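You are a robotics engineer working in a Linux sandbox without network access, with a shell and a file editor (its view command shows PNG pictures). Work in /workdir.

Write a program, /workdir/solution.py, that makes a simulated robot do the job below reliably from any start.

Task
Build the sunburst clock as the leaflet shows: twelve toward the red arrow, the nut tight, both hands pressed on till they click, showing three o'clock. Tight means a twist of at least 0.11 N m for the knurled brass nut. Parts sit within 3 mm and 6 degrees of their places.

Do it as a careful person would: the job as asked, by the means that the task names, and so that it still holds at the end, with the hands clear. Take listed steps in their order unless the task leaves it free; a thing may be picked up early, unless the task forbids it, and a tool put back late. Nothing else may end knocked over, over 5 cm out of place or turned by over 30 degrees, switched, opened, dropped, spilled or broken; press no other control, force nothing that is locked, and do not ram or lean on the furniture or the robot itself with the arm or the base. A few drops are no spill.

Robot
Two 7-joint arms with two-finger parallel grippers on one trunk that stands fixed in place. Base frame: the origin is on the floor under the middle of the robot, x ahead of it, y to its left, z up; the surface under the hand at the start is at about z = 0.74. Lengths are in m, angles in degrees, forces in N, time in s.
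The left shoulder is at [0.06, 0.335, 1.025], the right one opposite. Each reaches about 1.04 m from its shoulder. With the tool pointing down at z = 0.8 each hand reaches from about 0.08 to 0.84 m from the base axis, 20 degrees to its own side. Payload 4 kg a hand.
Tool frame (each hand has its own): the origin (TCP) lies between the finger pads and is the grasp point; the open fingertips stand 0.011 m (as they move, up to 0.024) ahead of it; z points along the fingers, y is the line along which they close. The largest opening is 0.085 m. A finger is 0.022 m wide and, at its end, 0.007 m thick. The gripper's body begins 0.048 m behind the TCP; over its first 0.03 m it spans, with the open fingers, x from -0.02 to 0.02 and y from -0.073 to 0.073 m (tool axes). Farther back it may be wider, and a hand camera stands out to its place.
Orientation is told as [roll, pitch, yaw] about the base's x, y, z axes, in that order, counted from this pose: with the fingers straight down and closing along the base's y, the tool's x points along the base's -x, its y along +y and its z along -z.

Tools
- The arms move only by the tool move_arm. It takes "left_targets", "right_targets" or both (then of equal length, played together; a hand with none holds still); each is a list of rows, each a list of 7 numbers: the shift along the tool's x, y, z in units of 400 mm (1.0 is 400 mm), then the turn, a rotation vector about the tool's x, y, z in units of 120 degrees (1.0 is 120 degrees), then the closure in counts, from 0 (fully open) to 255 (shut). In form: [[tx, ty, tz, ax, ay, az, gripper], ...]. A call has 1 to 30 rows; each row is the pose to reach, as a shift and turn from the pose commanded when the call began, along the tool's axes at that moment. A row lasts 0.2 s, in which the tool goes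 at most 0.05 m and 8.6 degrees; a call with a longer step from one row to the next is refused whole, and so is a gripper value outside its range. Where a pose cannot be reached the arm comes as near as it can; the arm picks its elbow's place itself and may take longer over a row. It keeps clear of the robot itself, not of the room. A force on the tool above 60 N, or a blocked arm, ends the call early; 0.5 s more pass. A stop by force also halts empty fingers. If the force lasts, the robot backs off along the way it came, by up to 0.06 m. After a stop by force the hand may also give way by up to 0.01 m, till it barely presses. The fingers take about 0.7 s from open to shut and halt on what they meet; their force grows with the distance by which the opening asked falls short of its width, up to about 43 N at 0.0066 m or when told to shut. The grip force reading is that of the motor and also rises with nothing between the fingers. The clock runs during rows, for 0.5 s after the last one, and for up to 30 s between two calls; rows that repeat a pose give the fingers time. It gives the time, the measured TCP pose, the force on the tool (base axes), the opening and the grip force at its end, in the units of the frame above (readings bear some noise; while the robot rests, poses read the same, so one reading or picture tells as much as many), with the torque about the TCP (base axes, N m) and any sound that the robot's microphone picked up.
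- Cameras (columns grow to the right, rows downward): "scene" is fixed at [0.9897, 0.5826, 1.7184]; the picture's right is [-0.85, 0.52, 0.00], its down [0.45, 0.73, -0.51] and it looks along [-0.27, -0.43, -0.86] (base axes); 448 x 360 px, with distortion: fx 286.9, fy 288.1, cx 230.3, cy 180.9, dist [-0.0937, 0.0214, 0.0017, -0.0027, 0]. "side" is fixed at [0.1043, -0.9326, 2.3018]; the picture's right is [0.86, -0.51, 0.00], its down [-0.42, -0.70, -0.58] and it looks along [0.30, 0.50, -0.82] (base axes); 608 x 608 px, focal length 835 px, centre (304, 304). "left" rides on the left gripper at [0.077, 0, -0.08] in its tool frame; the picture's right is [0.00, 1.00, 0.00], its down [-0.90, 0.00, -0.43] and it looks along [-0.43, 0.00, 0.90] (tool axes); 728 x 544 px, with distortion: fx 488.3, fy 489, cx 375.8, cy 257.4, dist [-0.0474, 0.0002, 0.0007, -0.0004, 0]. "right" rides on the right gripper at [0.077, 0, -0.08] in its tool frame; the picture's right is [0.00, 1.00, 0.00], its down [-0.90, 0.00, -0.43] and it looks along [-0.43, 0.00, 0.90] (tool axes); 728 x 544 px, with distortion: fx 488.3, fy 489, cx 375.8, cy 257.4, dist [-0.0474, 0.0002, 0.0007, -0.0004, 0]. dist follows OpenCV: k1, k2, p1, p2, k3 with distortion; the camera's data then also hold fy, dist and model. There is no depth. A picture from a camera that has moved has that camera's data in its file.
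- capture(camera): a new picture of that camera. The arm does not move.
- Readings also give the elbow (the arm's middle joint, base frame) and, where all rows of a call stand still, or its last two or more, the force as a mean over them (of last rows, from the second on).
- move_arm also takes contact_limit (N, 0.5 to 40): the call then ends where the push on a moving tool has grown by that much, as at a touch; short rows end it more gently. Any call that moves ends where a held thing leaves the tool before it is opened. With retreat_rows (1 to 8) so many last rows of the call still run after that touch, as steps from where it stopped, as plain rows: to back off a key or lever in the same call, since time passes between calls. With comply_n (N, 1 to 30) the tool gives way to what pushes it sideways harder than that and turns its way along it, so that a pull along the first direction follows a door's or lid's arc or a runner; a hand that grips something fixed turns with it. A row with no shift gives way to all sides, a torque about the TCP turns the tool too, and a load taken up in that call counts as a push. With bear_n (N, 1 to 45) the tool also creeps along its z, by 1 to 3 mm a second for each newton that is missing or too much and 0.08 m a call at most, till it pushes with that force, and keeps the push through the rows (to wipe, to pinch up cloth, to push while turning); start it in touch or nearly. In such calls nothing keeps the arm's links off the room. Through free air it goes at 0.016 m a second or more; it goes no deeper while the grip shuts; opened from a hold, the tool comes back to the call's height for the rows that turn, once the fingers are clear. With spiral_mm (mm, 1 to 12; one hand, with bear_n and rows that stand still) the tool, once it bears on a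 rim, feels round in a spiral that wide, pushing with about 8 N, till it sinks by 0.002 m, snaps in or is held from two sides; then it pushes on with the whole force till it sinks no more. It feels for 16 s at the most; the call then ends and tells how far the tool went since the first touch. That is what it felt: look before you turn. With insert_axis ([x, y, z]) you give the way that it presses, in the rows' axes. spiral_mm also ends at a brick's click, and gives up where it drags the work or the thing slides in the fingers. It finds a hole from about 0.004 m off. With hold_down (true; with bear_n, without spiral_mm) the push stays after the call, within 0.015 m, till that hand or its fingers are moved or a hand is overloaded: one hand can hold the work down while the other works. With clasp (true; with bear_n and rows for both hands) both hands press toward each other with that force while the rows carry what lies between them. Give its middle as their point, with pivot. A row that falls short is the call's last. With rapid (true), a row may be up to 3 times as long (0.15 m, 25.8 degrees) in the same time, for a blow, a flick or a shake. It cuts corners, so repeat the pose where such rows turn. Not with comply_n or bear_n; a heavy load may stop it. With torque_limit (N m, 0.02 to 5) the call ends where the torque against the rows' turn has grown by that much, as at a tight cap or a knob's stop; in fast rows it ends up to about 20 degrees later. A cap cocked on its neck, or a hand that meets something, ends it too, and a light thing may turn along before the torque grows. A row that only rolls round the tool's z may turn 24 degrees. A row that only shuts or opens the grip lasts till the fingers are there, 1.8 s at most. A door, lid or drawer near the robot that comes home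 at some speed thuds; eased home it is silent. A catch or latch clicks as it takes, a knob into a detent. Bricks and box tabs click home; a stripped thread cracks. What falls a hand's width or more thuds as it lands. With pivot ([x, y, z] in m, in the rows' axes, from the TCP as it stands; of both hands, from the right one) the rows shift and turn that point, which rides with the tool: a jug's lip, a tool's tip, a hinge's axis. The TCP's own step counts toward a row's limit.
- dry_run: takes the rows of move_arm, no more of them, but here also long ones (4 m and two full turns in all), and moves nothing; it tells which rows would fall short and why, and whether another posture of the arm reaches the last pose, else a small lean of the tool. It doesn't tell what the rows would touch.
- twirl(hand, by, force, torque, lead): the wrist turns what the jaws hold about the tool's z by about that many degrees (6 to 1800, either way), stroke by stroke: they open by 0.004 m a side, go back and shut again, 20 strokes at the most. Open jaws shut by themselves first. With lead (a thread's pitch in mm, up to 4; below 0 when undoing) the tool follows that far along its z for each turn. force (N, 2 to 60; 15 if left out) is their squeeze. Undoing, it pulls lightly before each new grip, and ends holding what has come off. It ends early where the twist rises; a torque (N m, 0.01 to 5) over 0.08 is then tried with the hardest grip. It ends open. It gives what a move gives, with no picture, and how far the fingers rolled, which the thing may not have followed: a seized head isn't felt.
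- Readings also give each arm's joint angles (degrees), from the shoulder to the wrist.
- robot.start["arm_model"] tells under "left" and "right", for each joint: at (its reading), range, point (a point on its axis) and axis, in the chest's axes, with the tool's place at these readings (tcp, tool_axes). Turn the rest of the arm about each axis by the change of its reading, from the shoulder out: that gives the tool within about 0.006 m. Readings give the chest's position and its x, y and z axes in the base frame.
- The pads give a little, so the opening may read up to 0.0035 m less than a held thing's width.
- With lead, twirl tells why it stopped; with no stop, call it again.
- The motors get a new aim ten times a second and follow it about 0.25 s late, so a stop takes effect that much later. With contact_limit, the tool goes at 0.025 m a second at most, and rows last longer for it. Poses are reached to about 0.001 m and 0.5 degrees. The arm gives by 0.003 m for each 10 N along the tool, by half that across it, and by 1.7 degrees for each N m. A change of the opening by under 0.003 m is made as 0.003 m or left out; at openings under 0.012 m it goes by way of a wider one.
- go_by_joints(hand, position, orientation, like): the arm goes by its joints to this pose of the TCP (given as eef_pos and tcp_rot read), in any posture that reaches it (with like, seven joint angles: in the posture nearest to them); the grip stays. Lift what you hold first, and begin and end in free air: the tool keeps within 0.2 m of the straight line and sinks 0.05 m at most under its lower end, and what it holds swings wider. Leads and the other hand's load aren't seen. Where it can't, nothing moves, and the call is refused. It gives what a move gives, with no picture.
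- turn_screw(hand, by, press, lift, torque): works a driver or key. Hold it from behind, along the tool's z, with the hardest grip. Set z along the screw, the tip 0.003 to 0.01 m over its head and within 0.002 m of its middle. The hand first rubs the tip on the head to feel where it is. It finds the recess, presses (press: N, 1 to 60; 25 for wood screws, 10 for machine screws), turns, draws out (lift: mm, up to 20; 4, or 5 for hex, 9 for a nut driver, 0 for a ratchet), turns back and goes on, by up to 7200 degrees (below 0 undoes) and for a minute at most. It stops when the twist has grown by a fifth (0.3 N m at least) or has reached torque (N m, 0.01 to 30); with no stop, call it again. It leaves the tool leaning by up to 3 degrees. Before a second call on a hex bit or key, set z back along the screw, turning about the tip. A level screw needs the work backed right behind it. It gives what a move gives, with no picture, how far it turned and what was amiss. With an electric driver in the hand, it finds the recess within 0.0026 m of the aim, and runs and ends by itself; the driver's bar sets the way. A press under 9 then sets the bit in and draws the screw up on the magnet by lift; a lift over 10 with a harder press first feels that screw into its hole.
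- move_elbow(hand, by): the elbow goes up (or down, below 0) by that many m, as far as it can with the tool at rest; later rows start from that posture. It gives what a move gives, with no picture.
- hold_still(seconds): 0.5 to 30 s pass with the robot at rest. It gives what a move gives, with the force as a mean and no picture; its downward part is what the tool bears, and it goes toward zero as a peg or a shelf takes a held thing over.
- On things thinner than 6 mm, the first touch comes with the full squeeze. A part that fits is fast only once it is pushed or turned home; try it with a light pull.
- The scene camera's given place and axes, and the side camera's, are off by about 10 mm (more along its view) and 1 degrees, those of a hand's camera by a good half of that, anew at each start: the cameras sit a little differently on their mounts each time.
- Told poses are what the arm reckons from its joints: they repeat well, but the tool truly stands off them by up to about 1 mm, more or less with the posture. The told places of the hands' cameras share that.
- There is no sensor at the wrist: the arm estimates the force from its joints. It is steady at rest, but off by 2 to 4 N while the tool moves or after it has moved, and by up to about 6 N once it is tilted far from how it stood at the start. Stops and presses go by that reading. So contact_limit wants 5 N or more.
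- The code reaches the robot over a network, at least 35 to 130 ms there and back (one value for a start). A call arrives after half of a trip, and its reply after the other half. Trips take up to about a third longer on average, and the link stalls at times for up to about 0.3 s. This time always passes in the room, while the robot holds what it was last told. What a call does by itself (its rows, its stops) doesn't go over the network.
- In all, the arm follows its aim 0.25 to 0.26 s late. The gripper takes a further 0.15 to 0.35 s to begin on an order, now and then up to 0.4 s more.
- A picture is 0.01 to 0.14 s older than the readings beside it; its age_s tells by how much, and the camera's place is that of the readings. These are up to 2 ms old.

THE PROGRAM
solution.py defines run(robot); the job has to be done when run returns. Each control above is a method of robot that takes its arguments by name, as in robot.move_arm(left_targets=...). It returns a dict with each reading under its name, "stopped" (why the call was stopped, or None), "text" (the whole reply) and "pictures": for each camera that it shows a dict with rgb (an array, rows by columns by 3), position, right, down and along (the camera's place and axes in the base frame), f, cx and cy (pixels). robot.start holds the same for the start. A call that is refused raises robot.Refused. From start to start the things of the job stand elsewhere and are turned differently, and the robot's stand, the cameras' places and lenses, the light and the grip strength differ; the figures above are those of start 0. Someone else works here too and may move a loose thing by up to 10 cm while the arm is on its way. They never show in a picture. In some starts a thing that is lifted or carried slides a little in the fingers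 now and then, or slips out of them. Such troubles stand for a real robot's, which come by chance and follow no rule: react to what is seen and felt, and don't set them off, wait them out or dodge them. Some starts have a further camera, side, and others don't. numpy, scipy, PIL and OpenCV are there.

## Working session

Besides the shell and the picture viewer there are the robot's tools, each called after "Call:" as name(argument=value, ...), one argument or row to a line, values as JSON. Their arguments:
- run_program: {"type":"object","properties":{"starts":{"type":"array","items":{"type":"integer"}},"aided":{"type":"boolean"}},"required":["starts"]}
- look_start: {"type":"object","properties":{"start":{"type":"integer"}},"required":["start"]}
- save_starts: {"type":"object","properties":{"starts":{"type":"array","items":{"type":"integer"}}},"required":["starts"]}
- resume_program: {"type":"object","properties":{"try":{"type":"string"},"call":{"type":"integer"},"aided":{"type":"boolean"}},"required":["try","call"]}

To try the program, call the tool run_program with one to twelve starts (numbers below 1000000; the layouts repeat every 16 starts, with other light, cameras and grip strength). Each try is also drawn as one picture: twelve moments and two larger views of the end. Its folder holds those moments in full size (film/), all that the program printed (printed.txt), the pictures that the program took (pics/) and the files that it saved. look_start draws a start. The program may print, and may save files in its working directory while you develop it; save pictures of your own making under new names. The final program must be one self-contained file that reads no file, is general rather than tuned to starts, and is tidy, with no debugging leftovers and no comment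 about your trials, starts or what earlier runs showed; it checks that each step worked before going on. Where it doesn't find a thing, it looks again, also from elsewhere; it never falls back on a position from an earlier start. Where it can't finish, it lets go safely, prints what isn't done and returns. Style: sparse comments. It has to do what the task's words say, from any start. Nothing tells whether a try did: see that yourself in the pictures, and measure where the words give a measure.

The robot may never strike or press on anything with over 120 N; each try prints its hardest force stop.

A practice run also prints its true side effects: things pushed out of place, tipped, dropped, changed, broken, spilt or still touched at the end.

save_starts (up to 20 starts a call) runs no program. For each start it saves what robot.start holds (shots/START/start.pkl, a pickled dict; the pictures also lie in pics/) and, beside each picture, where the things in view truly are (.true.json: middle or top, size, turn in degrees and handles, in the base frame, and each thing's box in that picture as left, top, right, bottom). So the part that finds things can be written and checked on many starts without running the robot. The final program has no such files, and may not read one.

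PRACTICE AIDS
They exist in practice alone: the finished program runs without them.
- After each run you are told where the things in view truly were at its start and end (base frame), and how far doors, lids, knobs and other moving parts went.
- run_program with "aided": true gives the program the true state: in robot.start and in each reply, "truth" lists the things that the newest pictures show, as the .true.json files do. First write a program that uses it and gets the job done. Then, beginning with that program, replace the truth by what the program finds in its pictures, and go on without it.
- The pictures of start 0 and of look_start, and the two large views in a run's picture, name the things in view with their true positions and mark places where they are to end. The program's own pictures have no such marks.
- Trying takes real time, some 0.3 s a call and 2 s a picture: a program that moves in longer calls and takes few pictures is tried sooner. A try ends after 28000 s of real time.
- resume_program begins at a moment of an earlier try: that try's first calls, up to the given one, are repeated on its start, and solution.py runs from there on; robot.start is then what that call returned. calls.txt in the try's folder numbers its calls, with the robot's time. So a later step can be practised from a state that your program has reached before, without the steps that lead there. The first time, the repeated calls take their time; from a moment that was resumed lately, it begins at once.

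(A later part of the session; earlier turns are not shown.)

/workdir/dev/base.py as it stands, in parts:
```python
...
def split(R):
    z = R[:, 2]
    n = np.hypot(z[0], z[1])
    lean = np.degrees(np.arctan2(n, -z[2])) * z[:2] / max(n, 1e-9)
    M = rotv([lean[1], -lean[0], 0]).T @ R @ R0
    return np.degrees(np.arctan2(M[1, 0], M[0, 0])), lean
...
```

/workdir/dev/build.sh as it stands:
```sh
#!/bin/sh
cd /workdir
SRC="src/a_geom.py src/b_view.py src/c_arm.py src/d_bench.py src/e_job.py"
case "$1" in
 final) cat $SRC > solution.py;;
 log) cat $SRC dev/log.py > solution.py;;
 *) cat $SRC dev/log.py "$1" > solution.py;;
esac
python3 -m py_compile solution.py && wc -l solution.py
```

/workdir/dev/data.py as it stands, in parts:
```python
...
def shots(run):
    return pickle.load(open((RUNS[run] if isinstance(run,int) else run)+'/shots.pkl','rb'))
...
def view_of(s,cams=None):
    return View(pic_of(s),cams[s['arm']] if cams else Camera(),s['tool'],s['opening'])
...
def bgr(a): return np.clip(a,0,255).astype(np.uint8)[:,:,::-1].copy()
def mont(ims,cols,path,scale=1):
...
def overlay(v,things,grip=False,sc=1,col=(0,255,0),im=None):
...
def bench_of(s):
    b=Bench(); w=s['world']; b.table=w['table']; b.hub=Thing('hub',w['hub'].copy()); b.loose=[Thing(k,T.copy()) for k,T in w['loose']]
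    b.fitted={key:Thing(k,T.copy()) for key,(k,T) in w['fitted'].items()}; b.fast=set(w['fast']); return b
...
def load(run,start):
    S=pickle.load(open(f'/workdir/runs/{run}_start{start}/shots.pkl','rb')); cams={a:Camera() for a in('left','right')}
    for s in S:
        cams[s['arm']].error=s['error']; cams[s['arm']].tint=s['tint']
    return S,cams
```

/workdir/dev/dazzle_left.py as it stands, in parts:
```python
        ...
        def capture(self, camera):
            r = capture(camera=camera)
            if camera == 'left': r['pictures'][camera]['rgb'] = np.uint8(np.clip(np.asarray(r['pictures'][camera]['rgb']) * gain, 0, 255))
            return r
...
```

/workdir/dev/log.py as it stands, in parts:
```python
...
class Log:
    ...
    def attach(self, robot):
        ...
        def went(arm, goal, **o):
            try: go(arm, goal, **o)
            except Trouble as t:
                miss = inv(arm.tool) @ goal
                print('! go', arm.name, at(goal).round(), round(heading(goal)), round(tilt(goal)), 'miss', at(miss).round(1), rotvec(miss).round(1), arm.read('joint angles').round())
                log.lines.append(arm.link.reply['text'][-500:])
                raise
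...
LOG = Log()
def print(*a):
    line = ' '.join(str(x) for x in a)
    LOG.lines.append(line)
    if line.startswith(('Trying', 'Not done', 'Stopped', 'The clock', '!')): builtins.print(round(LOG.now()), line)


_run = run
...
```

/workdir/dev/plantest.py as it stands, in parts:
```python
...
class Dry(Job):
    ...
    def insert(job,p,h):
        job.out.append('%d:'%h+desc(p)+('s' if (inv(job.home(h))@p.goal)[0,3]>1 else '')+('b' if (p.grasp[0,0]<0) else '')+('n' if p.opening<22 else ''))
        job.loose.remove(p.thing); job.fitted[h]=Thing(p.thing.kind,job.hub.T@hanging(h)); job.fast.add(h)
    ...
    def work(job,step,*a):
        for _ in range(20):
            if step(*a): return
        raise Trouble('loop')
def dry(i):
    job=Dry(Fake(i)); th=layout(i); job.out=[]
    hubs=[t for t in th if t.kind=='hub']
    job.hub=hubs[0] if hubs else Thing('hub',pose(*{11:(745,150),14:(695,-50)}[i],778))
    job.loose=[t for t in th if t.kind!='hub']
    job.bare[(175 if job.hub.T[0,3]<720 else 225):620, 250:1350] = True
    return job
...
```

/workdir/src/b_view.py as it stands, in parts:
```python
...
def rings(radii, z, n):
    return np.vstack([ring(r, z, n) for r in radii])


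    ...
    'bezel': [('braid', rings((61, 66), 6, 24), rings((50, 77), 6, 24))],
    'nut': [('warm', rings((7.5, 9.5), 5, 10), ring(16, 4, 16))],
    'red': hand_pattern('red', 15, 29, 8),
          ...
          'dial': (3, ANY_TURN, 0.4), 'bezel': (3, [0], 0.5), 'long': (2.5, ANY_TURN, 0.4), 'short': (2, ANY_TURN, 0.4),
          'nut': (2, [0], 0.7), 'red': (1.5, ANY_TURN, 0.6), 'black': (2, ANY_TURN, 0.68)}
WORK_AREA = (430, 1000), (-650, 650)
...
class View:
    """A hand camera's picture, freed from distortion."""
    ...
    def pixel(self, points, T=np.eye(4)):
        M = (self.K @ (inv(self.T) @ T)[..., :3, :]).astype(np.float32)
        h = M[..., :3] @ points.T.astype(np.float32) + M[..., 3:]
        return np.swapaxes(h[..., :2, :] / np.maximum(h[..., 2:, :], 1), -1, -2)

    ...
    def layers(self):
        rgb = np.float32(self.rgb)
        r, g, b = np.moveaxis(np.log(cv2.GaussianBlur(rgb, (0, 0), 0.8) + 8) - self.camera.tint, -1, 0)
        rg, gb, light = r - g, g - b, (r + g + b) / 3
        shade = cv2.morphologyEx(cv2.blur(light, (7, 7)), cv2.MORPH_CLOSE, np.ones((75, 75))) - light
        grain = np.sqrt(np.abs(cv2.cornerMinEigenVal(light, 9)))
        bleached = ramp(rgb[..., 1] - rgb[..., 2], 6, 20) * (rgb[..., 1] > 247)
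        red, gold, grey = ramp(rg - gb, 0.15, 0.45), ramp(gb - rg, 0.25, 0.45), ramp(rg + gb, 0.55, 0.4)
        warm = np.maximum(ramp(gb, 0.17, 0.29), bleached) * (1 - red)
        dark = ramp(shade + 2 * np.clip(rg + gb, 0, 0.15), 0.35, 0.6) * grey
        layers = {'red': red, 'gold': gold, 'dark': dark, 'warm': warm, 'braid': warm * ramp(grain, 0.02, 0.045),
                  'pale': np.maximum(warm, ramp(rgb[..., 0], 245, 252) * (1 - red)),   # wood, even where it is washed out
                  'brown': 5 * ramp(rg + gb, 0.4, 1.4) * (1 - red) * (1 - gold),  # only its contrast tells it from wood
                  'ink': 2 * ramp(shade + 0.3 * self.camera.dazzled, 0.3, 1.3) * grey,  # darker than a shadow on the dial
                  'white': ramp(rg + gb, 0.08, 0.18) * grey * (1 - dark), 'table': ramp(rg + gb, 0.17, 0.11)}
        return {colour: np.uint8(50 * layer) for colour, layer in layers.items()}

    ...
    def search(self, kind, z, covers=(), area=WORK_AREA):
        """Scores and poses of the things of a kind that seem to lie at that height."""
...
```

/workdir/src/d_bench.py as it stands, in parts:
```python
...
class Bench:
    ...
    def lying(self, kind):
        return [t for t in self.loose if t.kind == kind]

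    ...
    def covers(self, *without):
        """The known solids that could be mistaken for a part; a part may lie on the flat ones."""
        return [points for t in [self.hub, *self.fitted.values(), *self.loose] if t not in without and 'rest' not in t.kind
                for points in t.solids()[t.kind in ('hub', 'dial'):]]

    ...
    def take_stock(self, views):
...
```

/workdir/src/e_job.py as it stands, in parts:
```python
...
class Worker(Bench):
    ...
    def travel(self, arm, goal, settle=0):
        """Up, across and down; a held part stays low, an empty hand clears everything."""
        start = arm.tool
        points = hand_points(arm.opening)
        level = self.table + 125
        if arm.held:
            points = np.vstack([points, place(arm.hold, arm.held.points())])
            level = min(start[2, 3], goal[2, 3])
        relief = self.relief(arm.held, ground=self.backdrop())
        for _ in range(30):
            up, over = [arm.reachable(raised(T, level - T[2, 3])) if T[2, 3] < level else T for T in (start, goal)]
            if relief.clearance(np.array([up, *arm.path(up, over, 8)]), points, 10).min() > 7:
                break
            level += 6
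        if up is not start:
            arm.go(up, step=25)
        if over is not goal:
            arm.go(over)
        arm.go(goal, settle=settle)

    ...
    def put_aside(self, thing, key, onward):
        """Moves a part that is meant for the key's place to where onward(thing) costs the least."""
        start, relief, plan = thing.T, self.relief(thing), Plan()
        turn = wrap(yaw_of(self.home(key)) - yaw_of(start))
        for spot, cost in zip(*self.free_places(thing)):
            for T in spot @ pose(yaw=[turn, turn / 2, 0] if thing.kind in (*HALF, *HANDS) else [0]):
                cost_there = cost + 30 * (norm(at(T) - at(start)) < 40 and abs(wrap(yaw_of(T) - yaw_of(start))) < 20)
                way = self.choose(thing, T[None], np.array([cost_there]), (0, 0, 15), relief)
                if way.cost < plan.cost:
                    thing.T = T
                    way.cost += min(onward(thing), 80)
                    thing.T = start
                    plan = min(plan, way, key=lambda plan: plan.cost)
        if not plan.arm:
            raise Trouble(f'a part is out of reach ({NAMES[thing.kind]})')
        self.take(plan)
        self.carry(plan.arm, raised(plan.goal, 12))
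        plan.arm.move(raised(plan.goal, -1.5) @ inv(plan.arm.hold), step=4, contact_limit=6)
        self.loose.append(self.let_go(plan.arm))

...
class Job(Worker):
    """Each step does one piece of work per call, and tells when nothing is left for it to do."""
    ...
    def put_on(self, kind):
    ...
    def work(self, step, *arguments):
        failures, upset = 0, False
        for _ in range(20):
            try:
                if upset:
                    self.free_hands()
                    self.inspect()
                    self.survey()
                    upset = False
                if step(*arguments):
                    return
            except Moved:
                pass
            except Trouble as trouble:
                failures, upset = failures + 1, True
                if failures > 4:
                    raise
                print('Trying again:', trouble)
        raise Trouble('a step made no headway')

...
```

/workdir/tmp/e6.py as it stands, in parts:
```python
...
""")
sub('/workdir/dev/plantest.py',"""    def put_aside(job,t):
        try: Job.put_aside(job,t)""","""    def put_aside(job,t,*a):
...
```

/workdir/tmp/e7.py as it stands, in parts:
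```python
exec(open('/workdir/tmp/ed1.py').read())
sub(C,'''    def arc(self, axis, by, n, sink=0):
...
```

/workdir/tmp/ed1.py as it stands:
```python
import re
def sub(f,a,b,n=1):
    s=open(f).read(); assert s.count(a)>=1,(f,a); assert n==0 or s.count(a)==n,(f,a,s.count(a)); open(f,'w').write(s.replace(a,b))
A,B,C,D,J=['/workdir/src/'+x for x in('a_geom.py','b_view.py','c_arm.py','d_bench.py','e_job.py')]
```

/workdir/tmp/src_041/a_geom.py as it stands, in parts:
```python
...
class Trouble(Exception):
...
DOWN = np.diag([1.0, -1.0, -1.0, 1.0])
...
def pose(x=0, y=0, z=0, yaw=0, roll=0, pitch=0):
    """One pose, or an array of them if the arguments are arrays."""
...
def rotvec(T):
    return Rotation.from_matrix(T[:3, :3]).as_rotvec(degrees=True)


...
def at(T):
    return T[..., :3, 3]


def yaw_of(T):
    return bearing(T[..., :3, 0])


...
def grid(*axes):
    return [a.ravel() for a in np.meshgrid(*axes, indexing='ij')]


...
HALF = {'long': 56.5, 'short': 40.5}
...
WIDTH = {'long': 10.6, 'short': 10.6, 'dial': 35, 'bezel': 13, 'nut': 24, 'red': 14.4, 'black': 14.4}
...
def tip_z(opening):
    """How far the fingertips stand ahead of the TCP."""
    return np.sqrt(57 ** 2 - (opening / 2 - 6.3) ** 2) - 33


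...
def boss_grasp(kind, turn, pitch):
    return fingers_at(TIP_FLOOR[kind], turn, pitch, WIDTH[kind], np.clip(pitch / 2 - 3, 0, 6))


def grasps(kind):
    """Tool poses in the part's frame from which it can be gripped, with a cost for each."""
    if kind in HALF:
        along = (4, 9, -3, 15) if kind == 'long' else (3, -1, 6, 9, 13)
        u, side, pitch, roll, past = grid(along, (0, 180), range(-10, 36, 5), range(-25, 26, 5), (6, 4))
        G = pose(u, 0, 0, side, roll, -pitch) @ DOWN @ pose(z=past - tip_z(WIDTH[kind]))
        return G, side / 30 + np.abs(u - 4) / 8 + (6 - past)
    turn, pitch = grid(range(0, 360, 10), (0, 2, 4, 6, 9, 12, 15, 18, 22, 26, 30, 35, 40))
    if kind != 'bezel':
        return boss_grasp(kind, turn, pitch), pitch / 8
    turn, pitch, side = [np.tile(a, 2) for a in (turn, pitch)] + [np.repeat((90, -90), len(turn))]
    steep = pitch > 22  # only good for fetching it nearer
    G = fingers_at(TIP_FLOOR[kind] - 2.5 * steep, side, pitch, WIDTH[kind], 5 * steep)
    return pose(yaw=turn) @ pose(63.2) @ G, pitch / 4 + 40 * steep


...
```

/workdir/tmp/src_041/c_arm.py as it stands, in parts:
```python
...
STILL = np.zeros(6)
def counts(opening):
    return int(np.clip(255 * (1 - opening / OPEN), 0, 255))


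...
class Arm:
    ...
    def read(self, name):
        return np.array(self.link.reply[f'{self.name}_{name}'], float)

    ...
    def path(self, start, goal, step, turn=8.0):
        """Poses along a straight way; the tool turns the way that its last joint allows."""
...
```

```bash
cd /workdir && for s in 165 173; do grep -v shot runs/048_start$s/log.txt | cut -c1-260 | grep -B6 -A7 "slipped" | grep -v "hub \["; done; grep -v shot runs/048_start165/log.txt | cut -c1-200 | grep -B5 -A6 "met something" | grep -v "hub \["; cat > tmp/t.py <<'EOF'
exec(open('/workdir/dev/data.py').read())
ims=[]
for start,kind in((165,'short'),(173,'nut')):
    S,cams=load('048',start); b=bench_of(S[-1]); t=b.lying(kind)[0]; print(start,at(t.T),rotvec(t.T),[(r.kind,at(inv(r.T)@t.T),yaw_of(r.T)) for r in b.loose if 'rest' in r.kind])
    n=0
    for i in range(len(S)-1,0,-1):
        v=view_of(S[i],cams); u,w=v.pixel(at(t.T)[None])[0].astype(int)
        if 60<u<668 and 45<w<400 and n<2:
            n+=1; print(i,S[i]['tag'])
            im=overlay(v,[x for x in b.loose if x.kind in(kind,'long rest','short rest')],sc=3); raw=cv2.resize(bgr(v.rgb),None,fx=3,fy=3,interpolation=cv2.INTER_CUBIC)
            for m in(raw,im): ims.append(m[3*w-135:3*w+135,3*u-180:3*u+180])
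mont(ims,4,'/workdir/v/a.png')
EOF
python3 tmp/t.py
```

```text
right_joint angles: [-15.6, 43.4, -21.3, 100.7, -13.1, 23.6, 41.7]
right_elbow: [0.3351, -0.4129, 1.3319]
right joints allow a turn about the tool's z of: [260.0, -200.0]
chest position: [0.0, 0.0001, 1.0247]
chest axes: [[1.0, 0.0, 0.0], [0.0, 1.0, -0.0001], [0.0, 0.0001, 1.0]]
stopped in row 5 (right hand): the held thing left the tool; the commanded pose is now the measured one
Trying again: a part slipped from the fingers (short brown rays)
     stock long rest[661 312 741] short rest[ 592 -265  741] dial[880 294 741] bezel[ 744 -257  741] short[ 604 -275  759] nut[584 189 741] red[587 -11 741] black[ 705 -410  741] lacking []
 597 put_aside 135
Trying again: a part is out of reach (short brown rays)
     stock long rest[662 312 741] short rest[ 592 -266  741] dial[880 293 741] bezel[ 744 -257  741] short[ 604 -275  759] nut[584 190 741] red[588 -11 741] black[ 705 -410  741] lacking []
 629 put_aside 135
right_elbow: [0.138, -0.378, 1.435]
left joints allow a turn about the tool's z of: [150.0, -250.0]
chest position: [0.0002, 0.0001, 1.0248]
chest axes: [[1.0, -0.0001, -0.0001], [0.0001, 1.0, 0.0], [0.0001, 0.0, 1.0]]
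stopped in row 11 (left hand): the held thing left the tool; the commanded pose is now the measured one
     seat
Trying again: a part slipped from the fingers (nut)
     stock long rest[623 291 740] short rest[ 589 -139  740] nut[ 958 -610  740] red[ 662 -471  740] black[ 790 -378  740] lacking []
 517 put_aside nut
Trying again: a part is out of reach (nut)
     stock long rest[623 291 740] short rest[ 589 -138  740] nut[ 957 -611  740] red[ 662 -471  740] black[ 790 -378  740] lacking []
 544 put_aside nut
 426 insert -135
 436 take short r c35 [ 594 -339  759] 25/11
     again True [ 0.8  0.2 -1. ] 0.5
Trying again: the fingers met something on the way down
     stock long rest[661 312 741] short rest[ 590 -243  741] dial[880 293 741] bezel[ 744 -257  741] short[ 594 -291  758] short[ 594 -341  759] nut[584 190 741] red[589 -12 741] black[ 705 -410  741]
 474 insert -135
 490 take short l c41 [ 594 -291  758] 18/7
     again True [ 1.5 -0.2  1. ] -0.5
165 [ 604.15 -274.89  759.17] [ 1.1  -4.54 27.28] [('long rest', array([-216.9 , -548.29,   17.91]), np.float64(15.998530539348529)), ('short rest', array([11.86, -9.12, 17.91]), np.float64(0.15103937959516867))]
72 overview
71 overview
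173 [ 957.14 -610.48  739.52] [ 0.    0.   -0.17] [('long rest', array([ 278.14, -921.01,    0.  ]), np.float64(3.534321284891469)), ('short rest', array([ 279.32, -529.28,    0.  ]), np.float64(10.163210663164413))]
```

View /workdir/v/a.png

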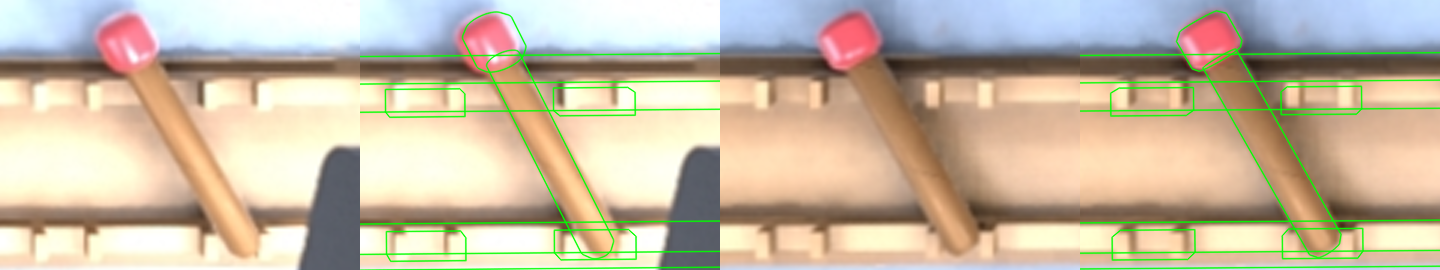

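```bash
cd /workdir && cat > tmp/t.py <<'EOF'
exec(open('/workdir/dev/data.py').read())
S,cams=load('048',173); ims=[]
b=bench_of(S[-1]); b.loose=[t for t in b.loose if t.kind!='nut']
for i in range(len(S)-4,len(S)):
    if S[i]['tag']!='overview': continue
    v=view_of(S[i],cams); ims.append(bgr(v.rgb))
mont([ims[0],ims[1],ims[2]],3,'/workdir/v/a.png',0.7)
EOF
python3 tmp/t.py; cat dev/t_stock.py | head -30
```

```text
exec(open('/workdir/dev/data.py').read())
R=collections.defaultdict(list)
for r in (map(int,sys.argv[1:]) if sys.argv[1:] else sorted(RUNS)):
    S=shots(r); cams=cams_of(r,S)
    groups=[i for i in range(len(S)-3) if all(s['tag']=='survey' for s in S[i:i+4]) and (i==0 or S[i-1]['tag']!='survey')][:2]
    for i in groups:
        truth=[]
        for s in S[i:i+4]:
            for t in things_of(s):
                if not any(o.kind==t.kind and norm(at(o.T)-at(t.T))<5 for o in truth): truth.append(t)
        b=bench_of(S[i]) if i else Bench()
        b.hub=[t for t in truth if t.kind=='hub'][0]
        t0=time.time(); b.take_stock([view_of(s,cams) for s in S[i:i+4]]); msg=[]
        for t in b.loose:
            c=[o for o in truth if o.kind==t.kind]; o=min(c,key=lambda o:norm(at(o.T)-at(t.T))) if c else None
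            if o is None or norm(at(o.T)-at(t.T))>8: msg.append(('wrong',t.kind,at(t.T).round(),o and at(o.T).round()))
            else: R[t.kind].append([*err(t.kind,t.T,o.T),r,i])
        msg+=[('lacking',k,[at(o.T).round() for o in truth if o.kind==k and k not in HALF]) for k in KIT if b.lacking(k)]
        print(r,i,'%.0fs'%(time.time()-t0),*msg,end='; ')
print(); table(R)
import resource; print('peak MB',resource.getrusage(resource.RUSAGE_SELF).ru_maxrss//1024)
```

View /workdir/v/a.png

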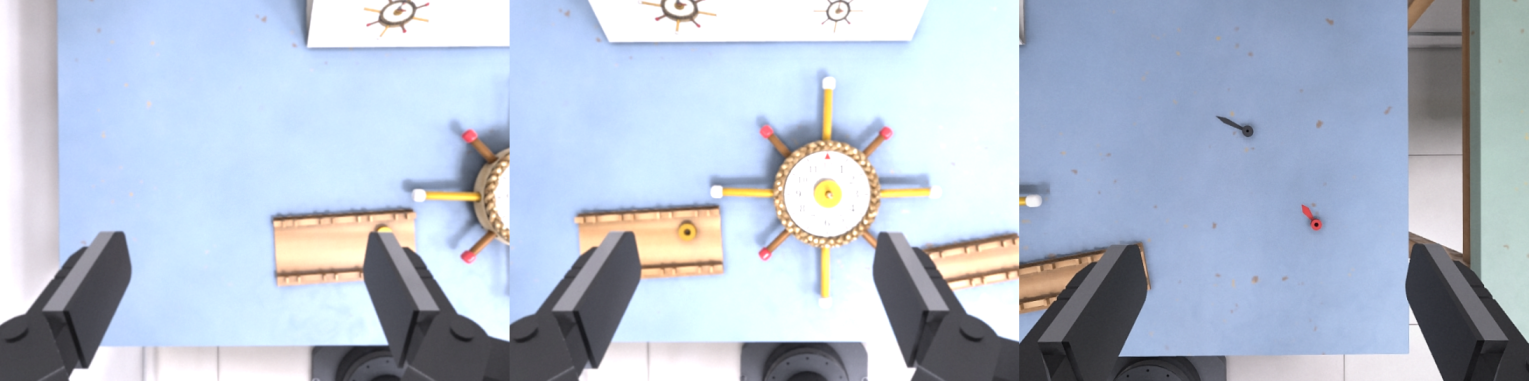

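```bash
cd /workdir && cat > tmp/ed.py <<'EOF'
import sys; sys.path.insert(0,'/workdir/tmp')
from ed1 import *
sub(A, '''        u, side, pitch, roll, past = grid(along, (0, 180), range(-10, 36, 5), range(-25, 26, 5), (6, 4))
        G = pose(u, 0, 0, side, roll, -pitch) @ DOWN @ pose(z=past - tip_z(WIDTH[kind]))
        return G, side / 30 + np.abs(u - 4) / 8 + (6 - past)
    turn, pitch = grid(range(0, 360, 10), (0, 2, 4, 6, 9, 12, 15, 18, 22, 26, 30, 35, 40))
    if kind != 'bezel':
        return boss_grasp(kind, turn, pitch), pitch / 8
''', '''        usual = grid(along, (0, 180), range(-10, 36, 5), range(-25, 26, 5), (6, 4), 0)
        makeshift = grid(range(-24, 25, 4), (0, 180), (0, 12, 24), (-15, 0, 15), (4, 2), 25)
        u, side, pitch, roll, past, fine = np.hstack([usual, makeshift])
        G = pose(u, 0, 0, side, roll, -pitch) @ DOWN @ pose(z=past - tip_z(WIDTH[kind]))
        return G, fine + side / 30 + np.abs(u - 4) / 8 + (6 - past)
    turn, pitch = grid(range(0, 360, 10), (0, 2, 4, 6, 9, 12, 15, 18, 22, 26, 30, 35, 40))
    if kind != 'bezel':
        usual = turn, pitch, 0 * turn, 0 * turn, 0 * turn
        makeshift = grid(range(0, 360, 10), (0, 9, 18), (-7, 0, 7), (0, 2.5), 40)
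        turn, pitch, aside, up, fine = np.hstack([usual, makeshift])
        return pose(z=up) @ boss_grasp(kind, turn, pitch) @ pose(aside), fine + pitch / 8 + up
''')
sub(A, '''    """Tool poses in the part's frame from which it can be gripped, with a cost for each."""''',
 '''    """Tool poses in the part's frame from which it can be gripped, with a cost for each; makeshifts get it out of a corner."""''')
sub(B, "'nut': [('warm', rings(", "'nut': [('brass', rings(")
sub(B, '''                  'brown': 5''', '''                  'brass': warm + gold,
                  'brown': 5''')
sub(J, '''        if not plan.arm:
            raise Trouble(f'a part is out of reach''', '''        if not plan.arm:
            self.ghosts.append(thing)
            raise Trouble(f'a part is out of reach''')
sub(J, '''        for _ in range(20):
            try:
                if upset:''', '''        for _ in range(30):
            try:
                if upset:''')
sub(J, "if failures > 4:", "if failures > 7:")
EOF
python3 tmp/ed.py; cat > tmp/t.py <<'EOF'
import sys; sys.argv=['']
exec(open('/workdir/dev/plantest.py').read())
for start,kind in((165,'short'),(173,'nut')):
    S,cams=load('048',start); job=dry(start%16); b=bench_of(S[-1]); job.__dict__.update(b.__dict__)
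    I=[i for i,s in enumerate(S) if s['tag']=='overview'][-4:]
    job.take_stock([view_of(S[i],cams) for i in I]); print([(t.kind,at(t.T).round()) for t in job.lying(kind)])
    t0=time.time()
    try: job.work(*((job.add_rays,'short') if kind=='short' else (lambda: job.put_on('nut') or 'nut' in job.fitted,)))
    except Trouble as t: print(t)
    print(job.out,time.time()-t0)
EOF
python3 tmp/t.py
cat > tmp/t2.py <<'EOF'
exec(open('/workdir/dev/data.py').read())
for d in sorted(glob.glob('/workdir/runs/0[34][148]_start*/shots.pkl'))[int(sys.argv[1])::2]:
    run,start=d.split('/')[-2].split('_start'); S,cams=load(run,start)
    first=[s for s in S if s['tag']=='reach_for']
    if not first: continue
    b=bench_of(first[0]); nut=b.lying('nut')[0]; b.loose=[t for t in b.loose if t.kind not in('nut','red','black')]
    f=[(round(float(s),2),int(norm(at(T)-at(nut.T)))) for i in range(4) for s,T in view_of(S[i],cams).search('nut',b.table,b.covers())]
    print(start,[s for s,d in f if d<6],[x for x in f if x[1]>=6] or '',end='; ')
EOF
(python3 tmp/t2.py 0 > tmp/g1.txt 2>&1 & python3 tmp/t2.py 1 > tmp/g2.txt 2>&1; wait); cat tmp/g1.txt tmp/g2.txt
```

```text
[('short', array([ 604., -274.,  758.]))]
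['135:r55(16/10)'] 0.29749560356140137
[('nut', array([641., 237., 745.]))]
['nut:l1(0/0)'] 0.12941336631774902
107 [0.88, 1.05] [(0.72, 517), (0.71, 335)]; 117 [0.93, 1.04] [(0.72, 320), (0.72, 418), (0.72, 420)]; 125 [1.05, 1.05] [(0.72, 277), (0.71, 518), (0.76, 1138)]; 131 [1.05, 1.05] [(0.71, 161), (0.75, 189), (0.71, 140), (0.73, 651)]; 134 [1.05] [(0.73, 64), (0.72, 63), (0.72, 254), (0.72, 802), (0.73, 625)]; 141 [1.05, 1.05] [(0.72, 116), (0.71, 91), (0.72, 279), (0.73, 698)]; 149 [1.04, 1.05] [(0.72, 320), (0.71, 154), (0.72, 419), (0.71, 420)]; 152 [1.05, 1.05] [(0.72, 159), (0.72, 227), (0.73, 716), (0.72, 331), (0.77, 812)]; 154 [1.05, 1.05] [(0.72, 553), (0.72, 536), (0.73, 407)]; 157 [1.05, 1.05] [(0.72, 91)]; 161 [1.05] [(0.71, 327), (0.71, 470), (0.72, 293)]; 167 [1.05, 1.05] [(0.74, 319), (0.77, 835), (0.74, 288), (0.71, 661)]; 174 [1.05, 1.05, 1.05] [(0.72, 122), (0.72, 68), (0.71, 362)]; 1048 [1.05, 1.05] [(0.72, 227), (0.7, 160), (0.71, 289), (0.73, 341)]; 173 [1.05, 1.05] [(0.72, 119), (0.71, 268), (0.7, 1145)]; 187 [1.05] [(0.72, 335), (0.72, 345)]; 110 [1.05, 1.05, 1.05] [(0.71, 259), (0.72, 122)]; 119 [1.05, 1.05] [(0.72, 190), (0.76, 318), (0.8, 834), (0.72, 828)]; 130 [1.05, 0.97] [(0.72, 699), (0.71, 701), (0.71, 1146)]; 132 [1.05] [(0.82, 540), (0.73, 172), (0.7, 210), (0.73, 703), (0.72, 530)]; 139 [1.05] [(0.81, 7), (0.73, 140), (0.72, 513)]; 146 [1.05, 0.96] [(0.71, 877)]; 151 [1.05, 1.05, 1.02] [(0.72, 190), (0.77, 835), (0.72, 829), (0.74, 291), (0.7, 661)]; 153 [1.05, 1.05] [(0.73, 262), (0.71, 913), (0.72, 650), (0.72, 501)]; 156 [1.05, 1.05] [(0.71, 271), (0.71, 375), (0.71, 1093), (0.75, 747)]; 160 [1.05] [(0.72, 191), (0.71, 624), (0.73, 444), (0.71, 191)]; 165 [1.05, 1.05] [(0.72, 320), (0.74, 153), (0.81, 151)]; 171 [0.84, 1.05] [(0.71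, 140)]; 175 [1.02, 1.05] [(0.76, 438), (0.76, 261), (0.7, 318)]; 165 [1.05, 1.05] [(0.71, 321), (0.74, 153), (0.73, 238), (0.74, 154)]; 176 [1.05] [(0.75, 198), (0.8, 193), (0.72, 619), (0.73, 193)]; 
```

```bash
cd /workdir && sed -i "s/'nut': (2, \[0\], 0.7)/'nut': (2, [0], 0.85)/" src/b_view.py && python3 tmp/t.py | tail -2 && cat > dev/drops.py <<'EOF'


import os, random
QUOTA = dict(long=2, short=2, dial=1, bezel=1, nut=2, red=2, black=2)
HAZARD = 0.06
WORD = dict(long='long gold', short='short brown', dial='dial', bezel='bezel', nut='nut', red='red hand', black='black hand')


def inject(robot):
    rng = random.Random(os.urandom(8)); state = dict(kind=None, truth=[], where=None)
    play = Arm.play
    def p(a, steps, closures=None, **o):
        kind = a.held and a.held.kind
        if kind and QUOTA[kind] and closures is None and not o and 'carry' in LOG.stack and 'put_aside' not in LOG.stack:
            for k in range(1, len(steps) - 1):
                if rng.random() < HAZARD:
                    QUOTA[kind] -= 1
                    held, a.held = a.held, None
                    some = list(steps[:k + 2])
                    play(a, some, [255] * (k - 1) + [counts(WIDTH[kind] + 7)] * (len(some) - k + 1))
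                    a.held = held; state.update(kind=kind, truth=[], where=at(a.tool))
                    print('! drop', kind, at(a.tool).round(), 'row', k)
                    return play(a, [STILL], [255])
        return play(a, steps, closures, **o)
    Arm.play = p
    def look(a):
        r = robot.capture(camera=a.name); state['truth'] = r.get('truth', []) + state['truth']
        v = View(r['pictures'][a.name], a.camera, a.tool, a.opening); LOG.shots[-1]['truth'] = r.get('truth'); return v
    Arm.look = look
    survey = Job.survey
    def s(job, views=()):
        state['truth'] = []
        survey(job, views); kind = state['kind']
        if kind:
            T = {tuple(t['centre']): t for t in state['truth'] if WORD[kind] in t['name']}
            T = sorted(T.values(), key=lambda t: norm(1000 * np.array(t['centre'][:2]) - state['where'][:2]))
            T = [t for t in T if not any(norm(1000 * np.array(t['centre']) - at(f.T)) < 8 for f in job.fitted.values() if f.kind in HALF)][:1]
            for t in T:
                c = 1000 * np.array(t['centre']); L = sorted(job.lying(kind), key=lambda x: norm(at(x.T) - c))[:1]
                print('!   true', c.round().astype(int), t['yaw'], (1000 * np.array(t['size'])).round().astype(int), 'seen', *[at(x.T @ pose({'red': 13.7, 'black': 21.7}.get(kind, 0))).round().astype(int) for x in L])
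    Job.survey = s


def experiment(robot):
    inject(robot)
    _run(robot)
EOF
sed -i "s/print('! go', arm.name/print('  go', arm.name/; s/                log.lines.append(arm.link.reply\['text'\]\[-500:\])//; s/tighten/twist/" dev/log.py
dev/build.sh dev/drops.py
```

```text
[('nut', array([641., 237., 745.]))]
['nut:l1(0/0)'] 0.11520075798034668
1714 solution.py
```

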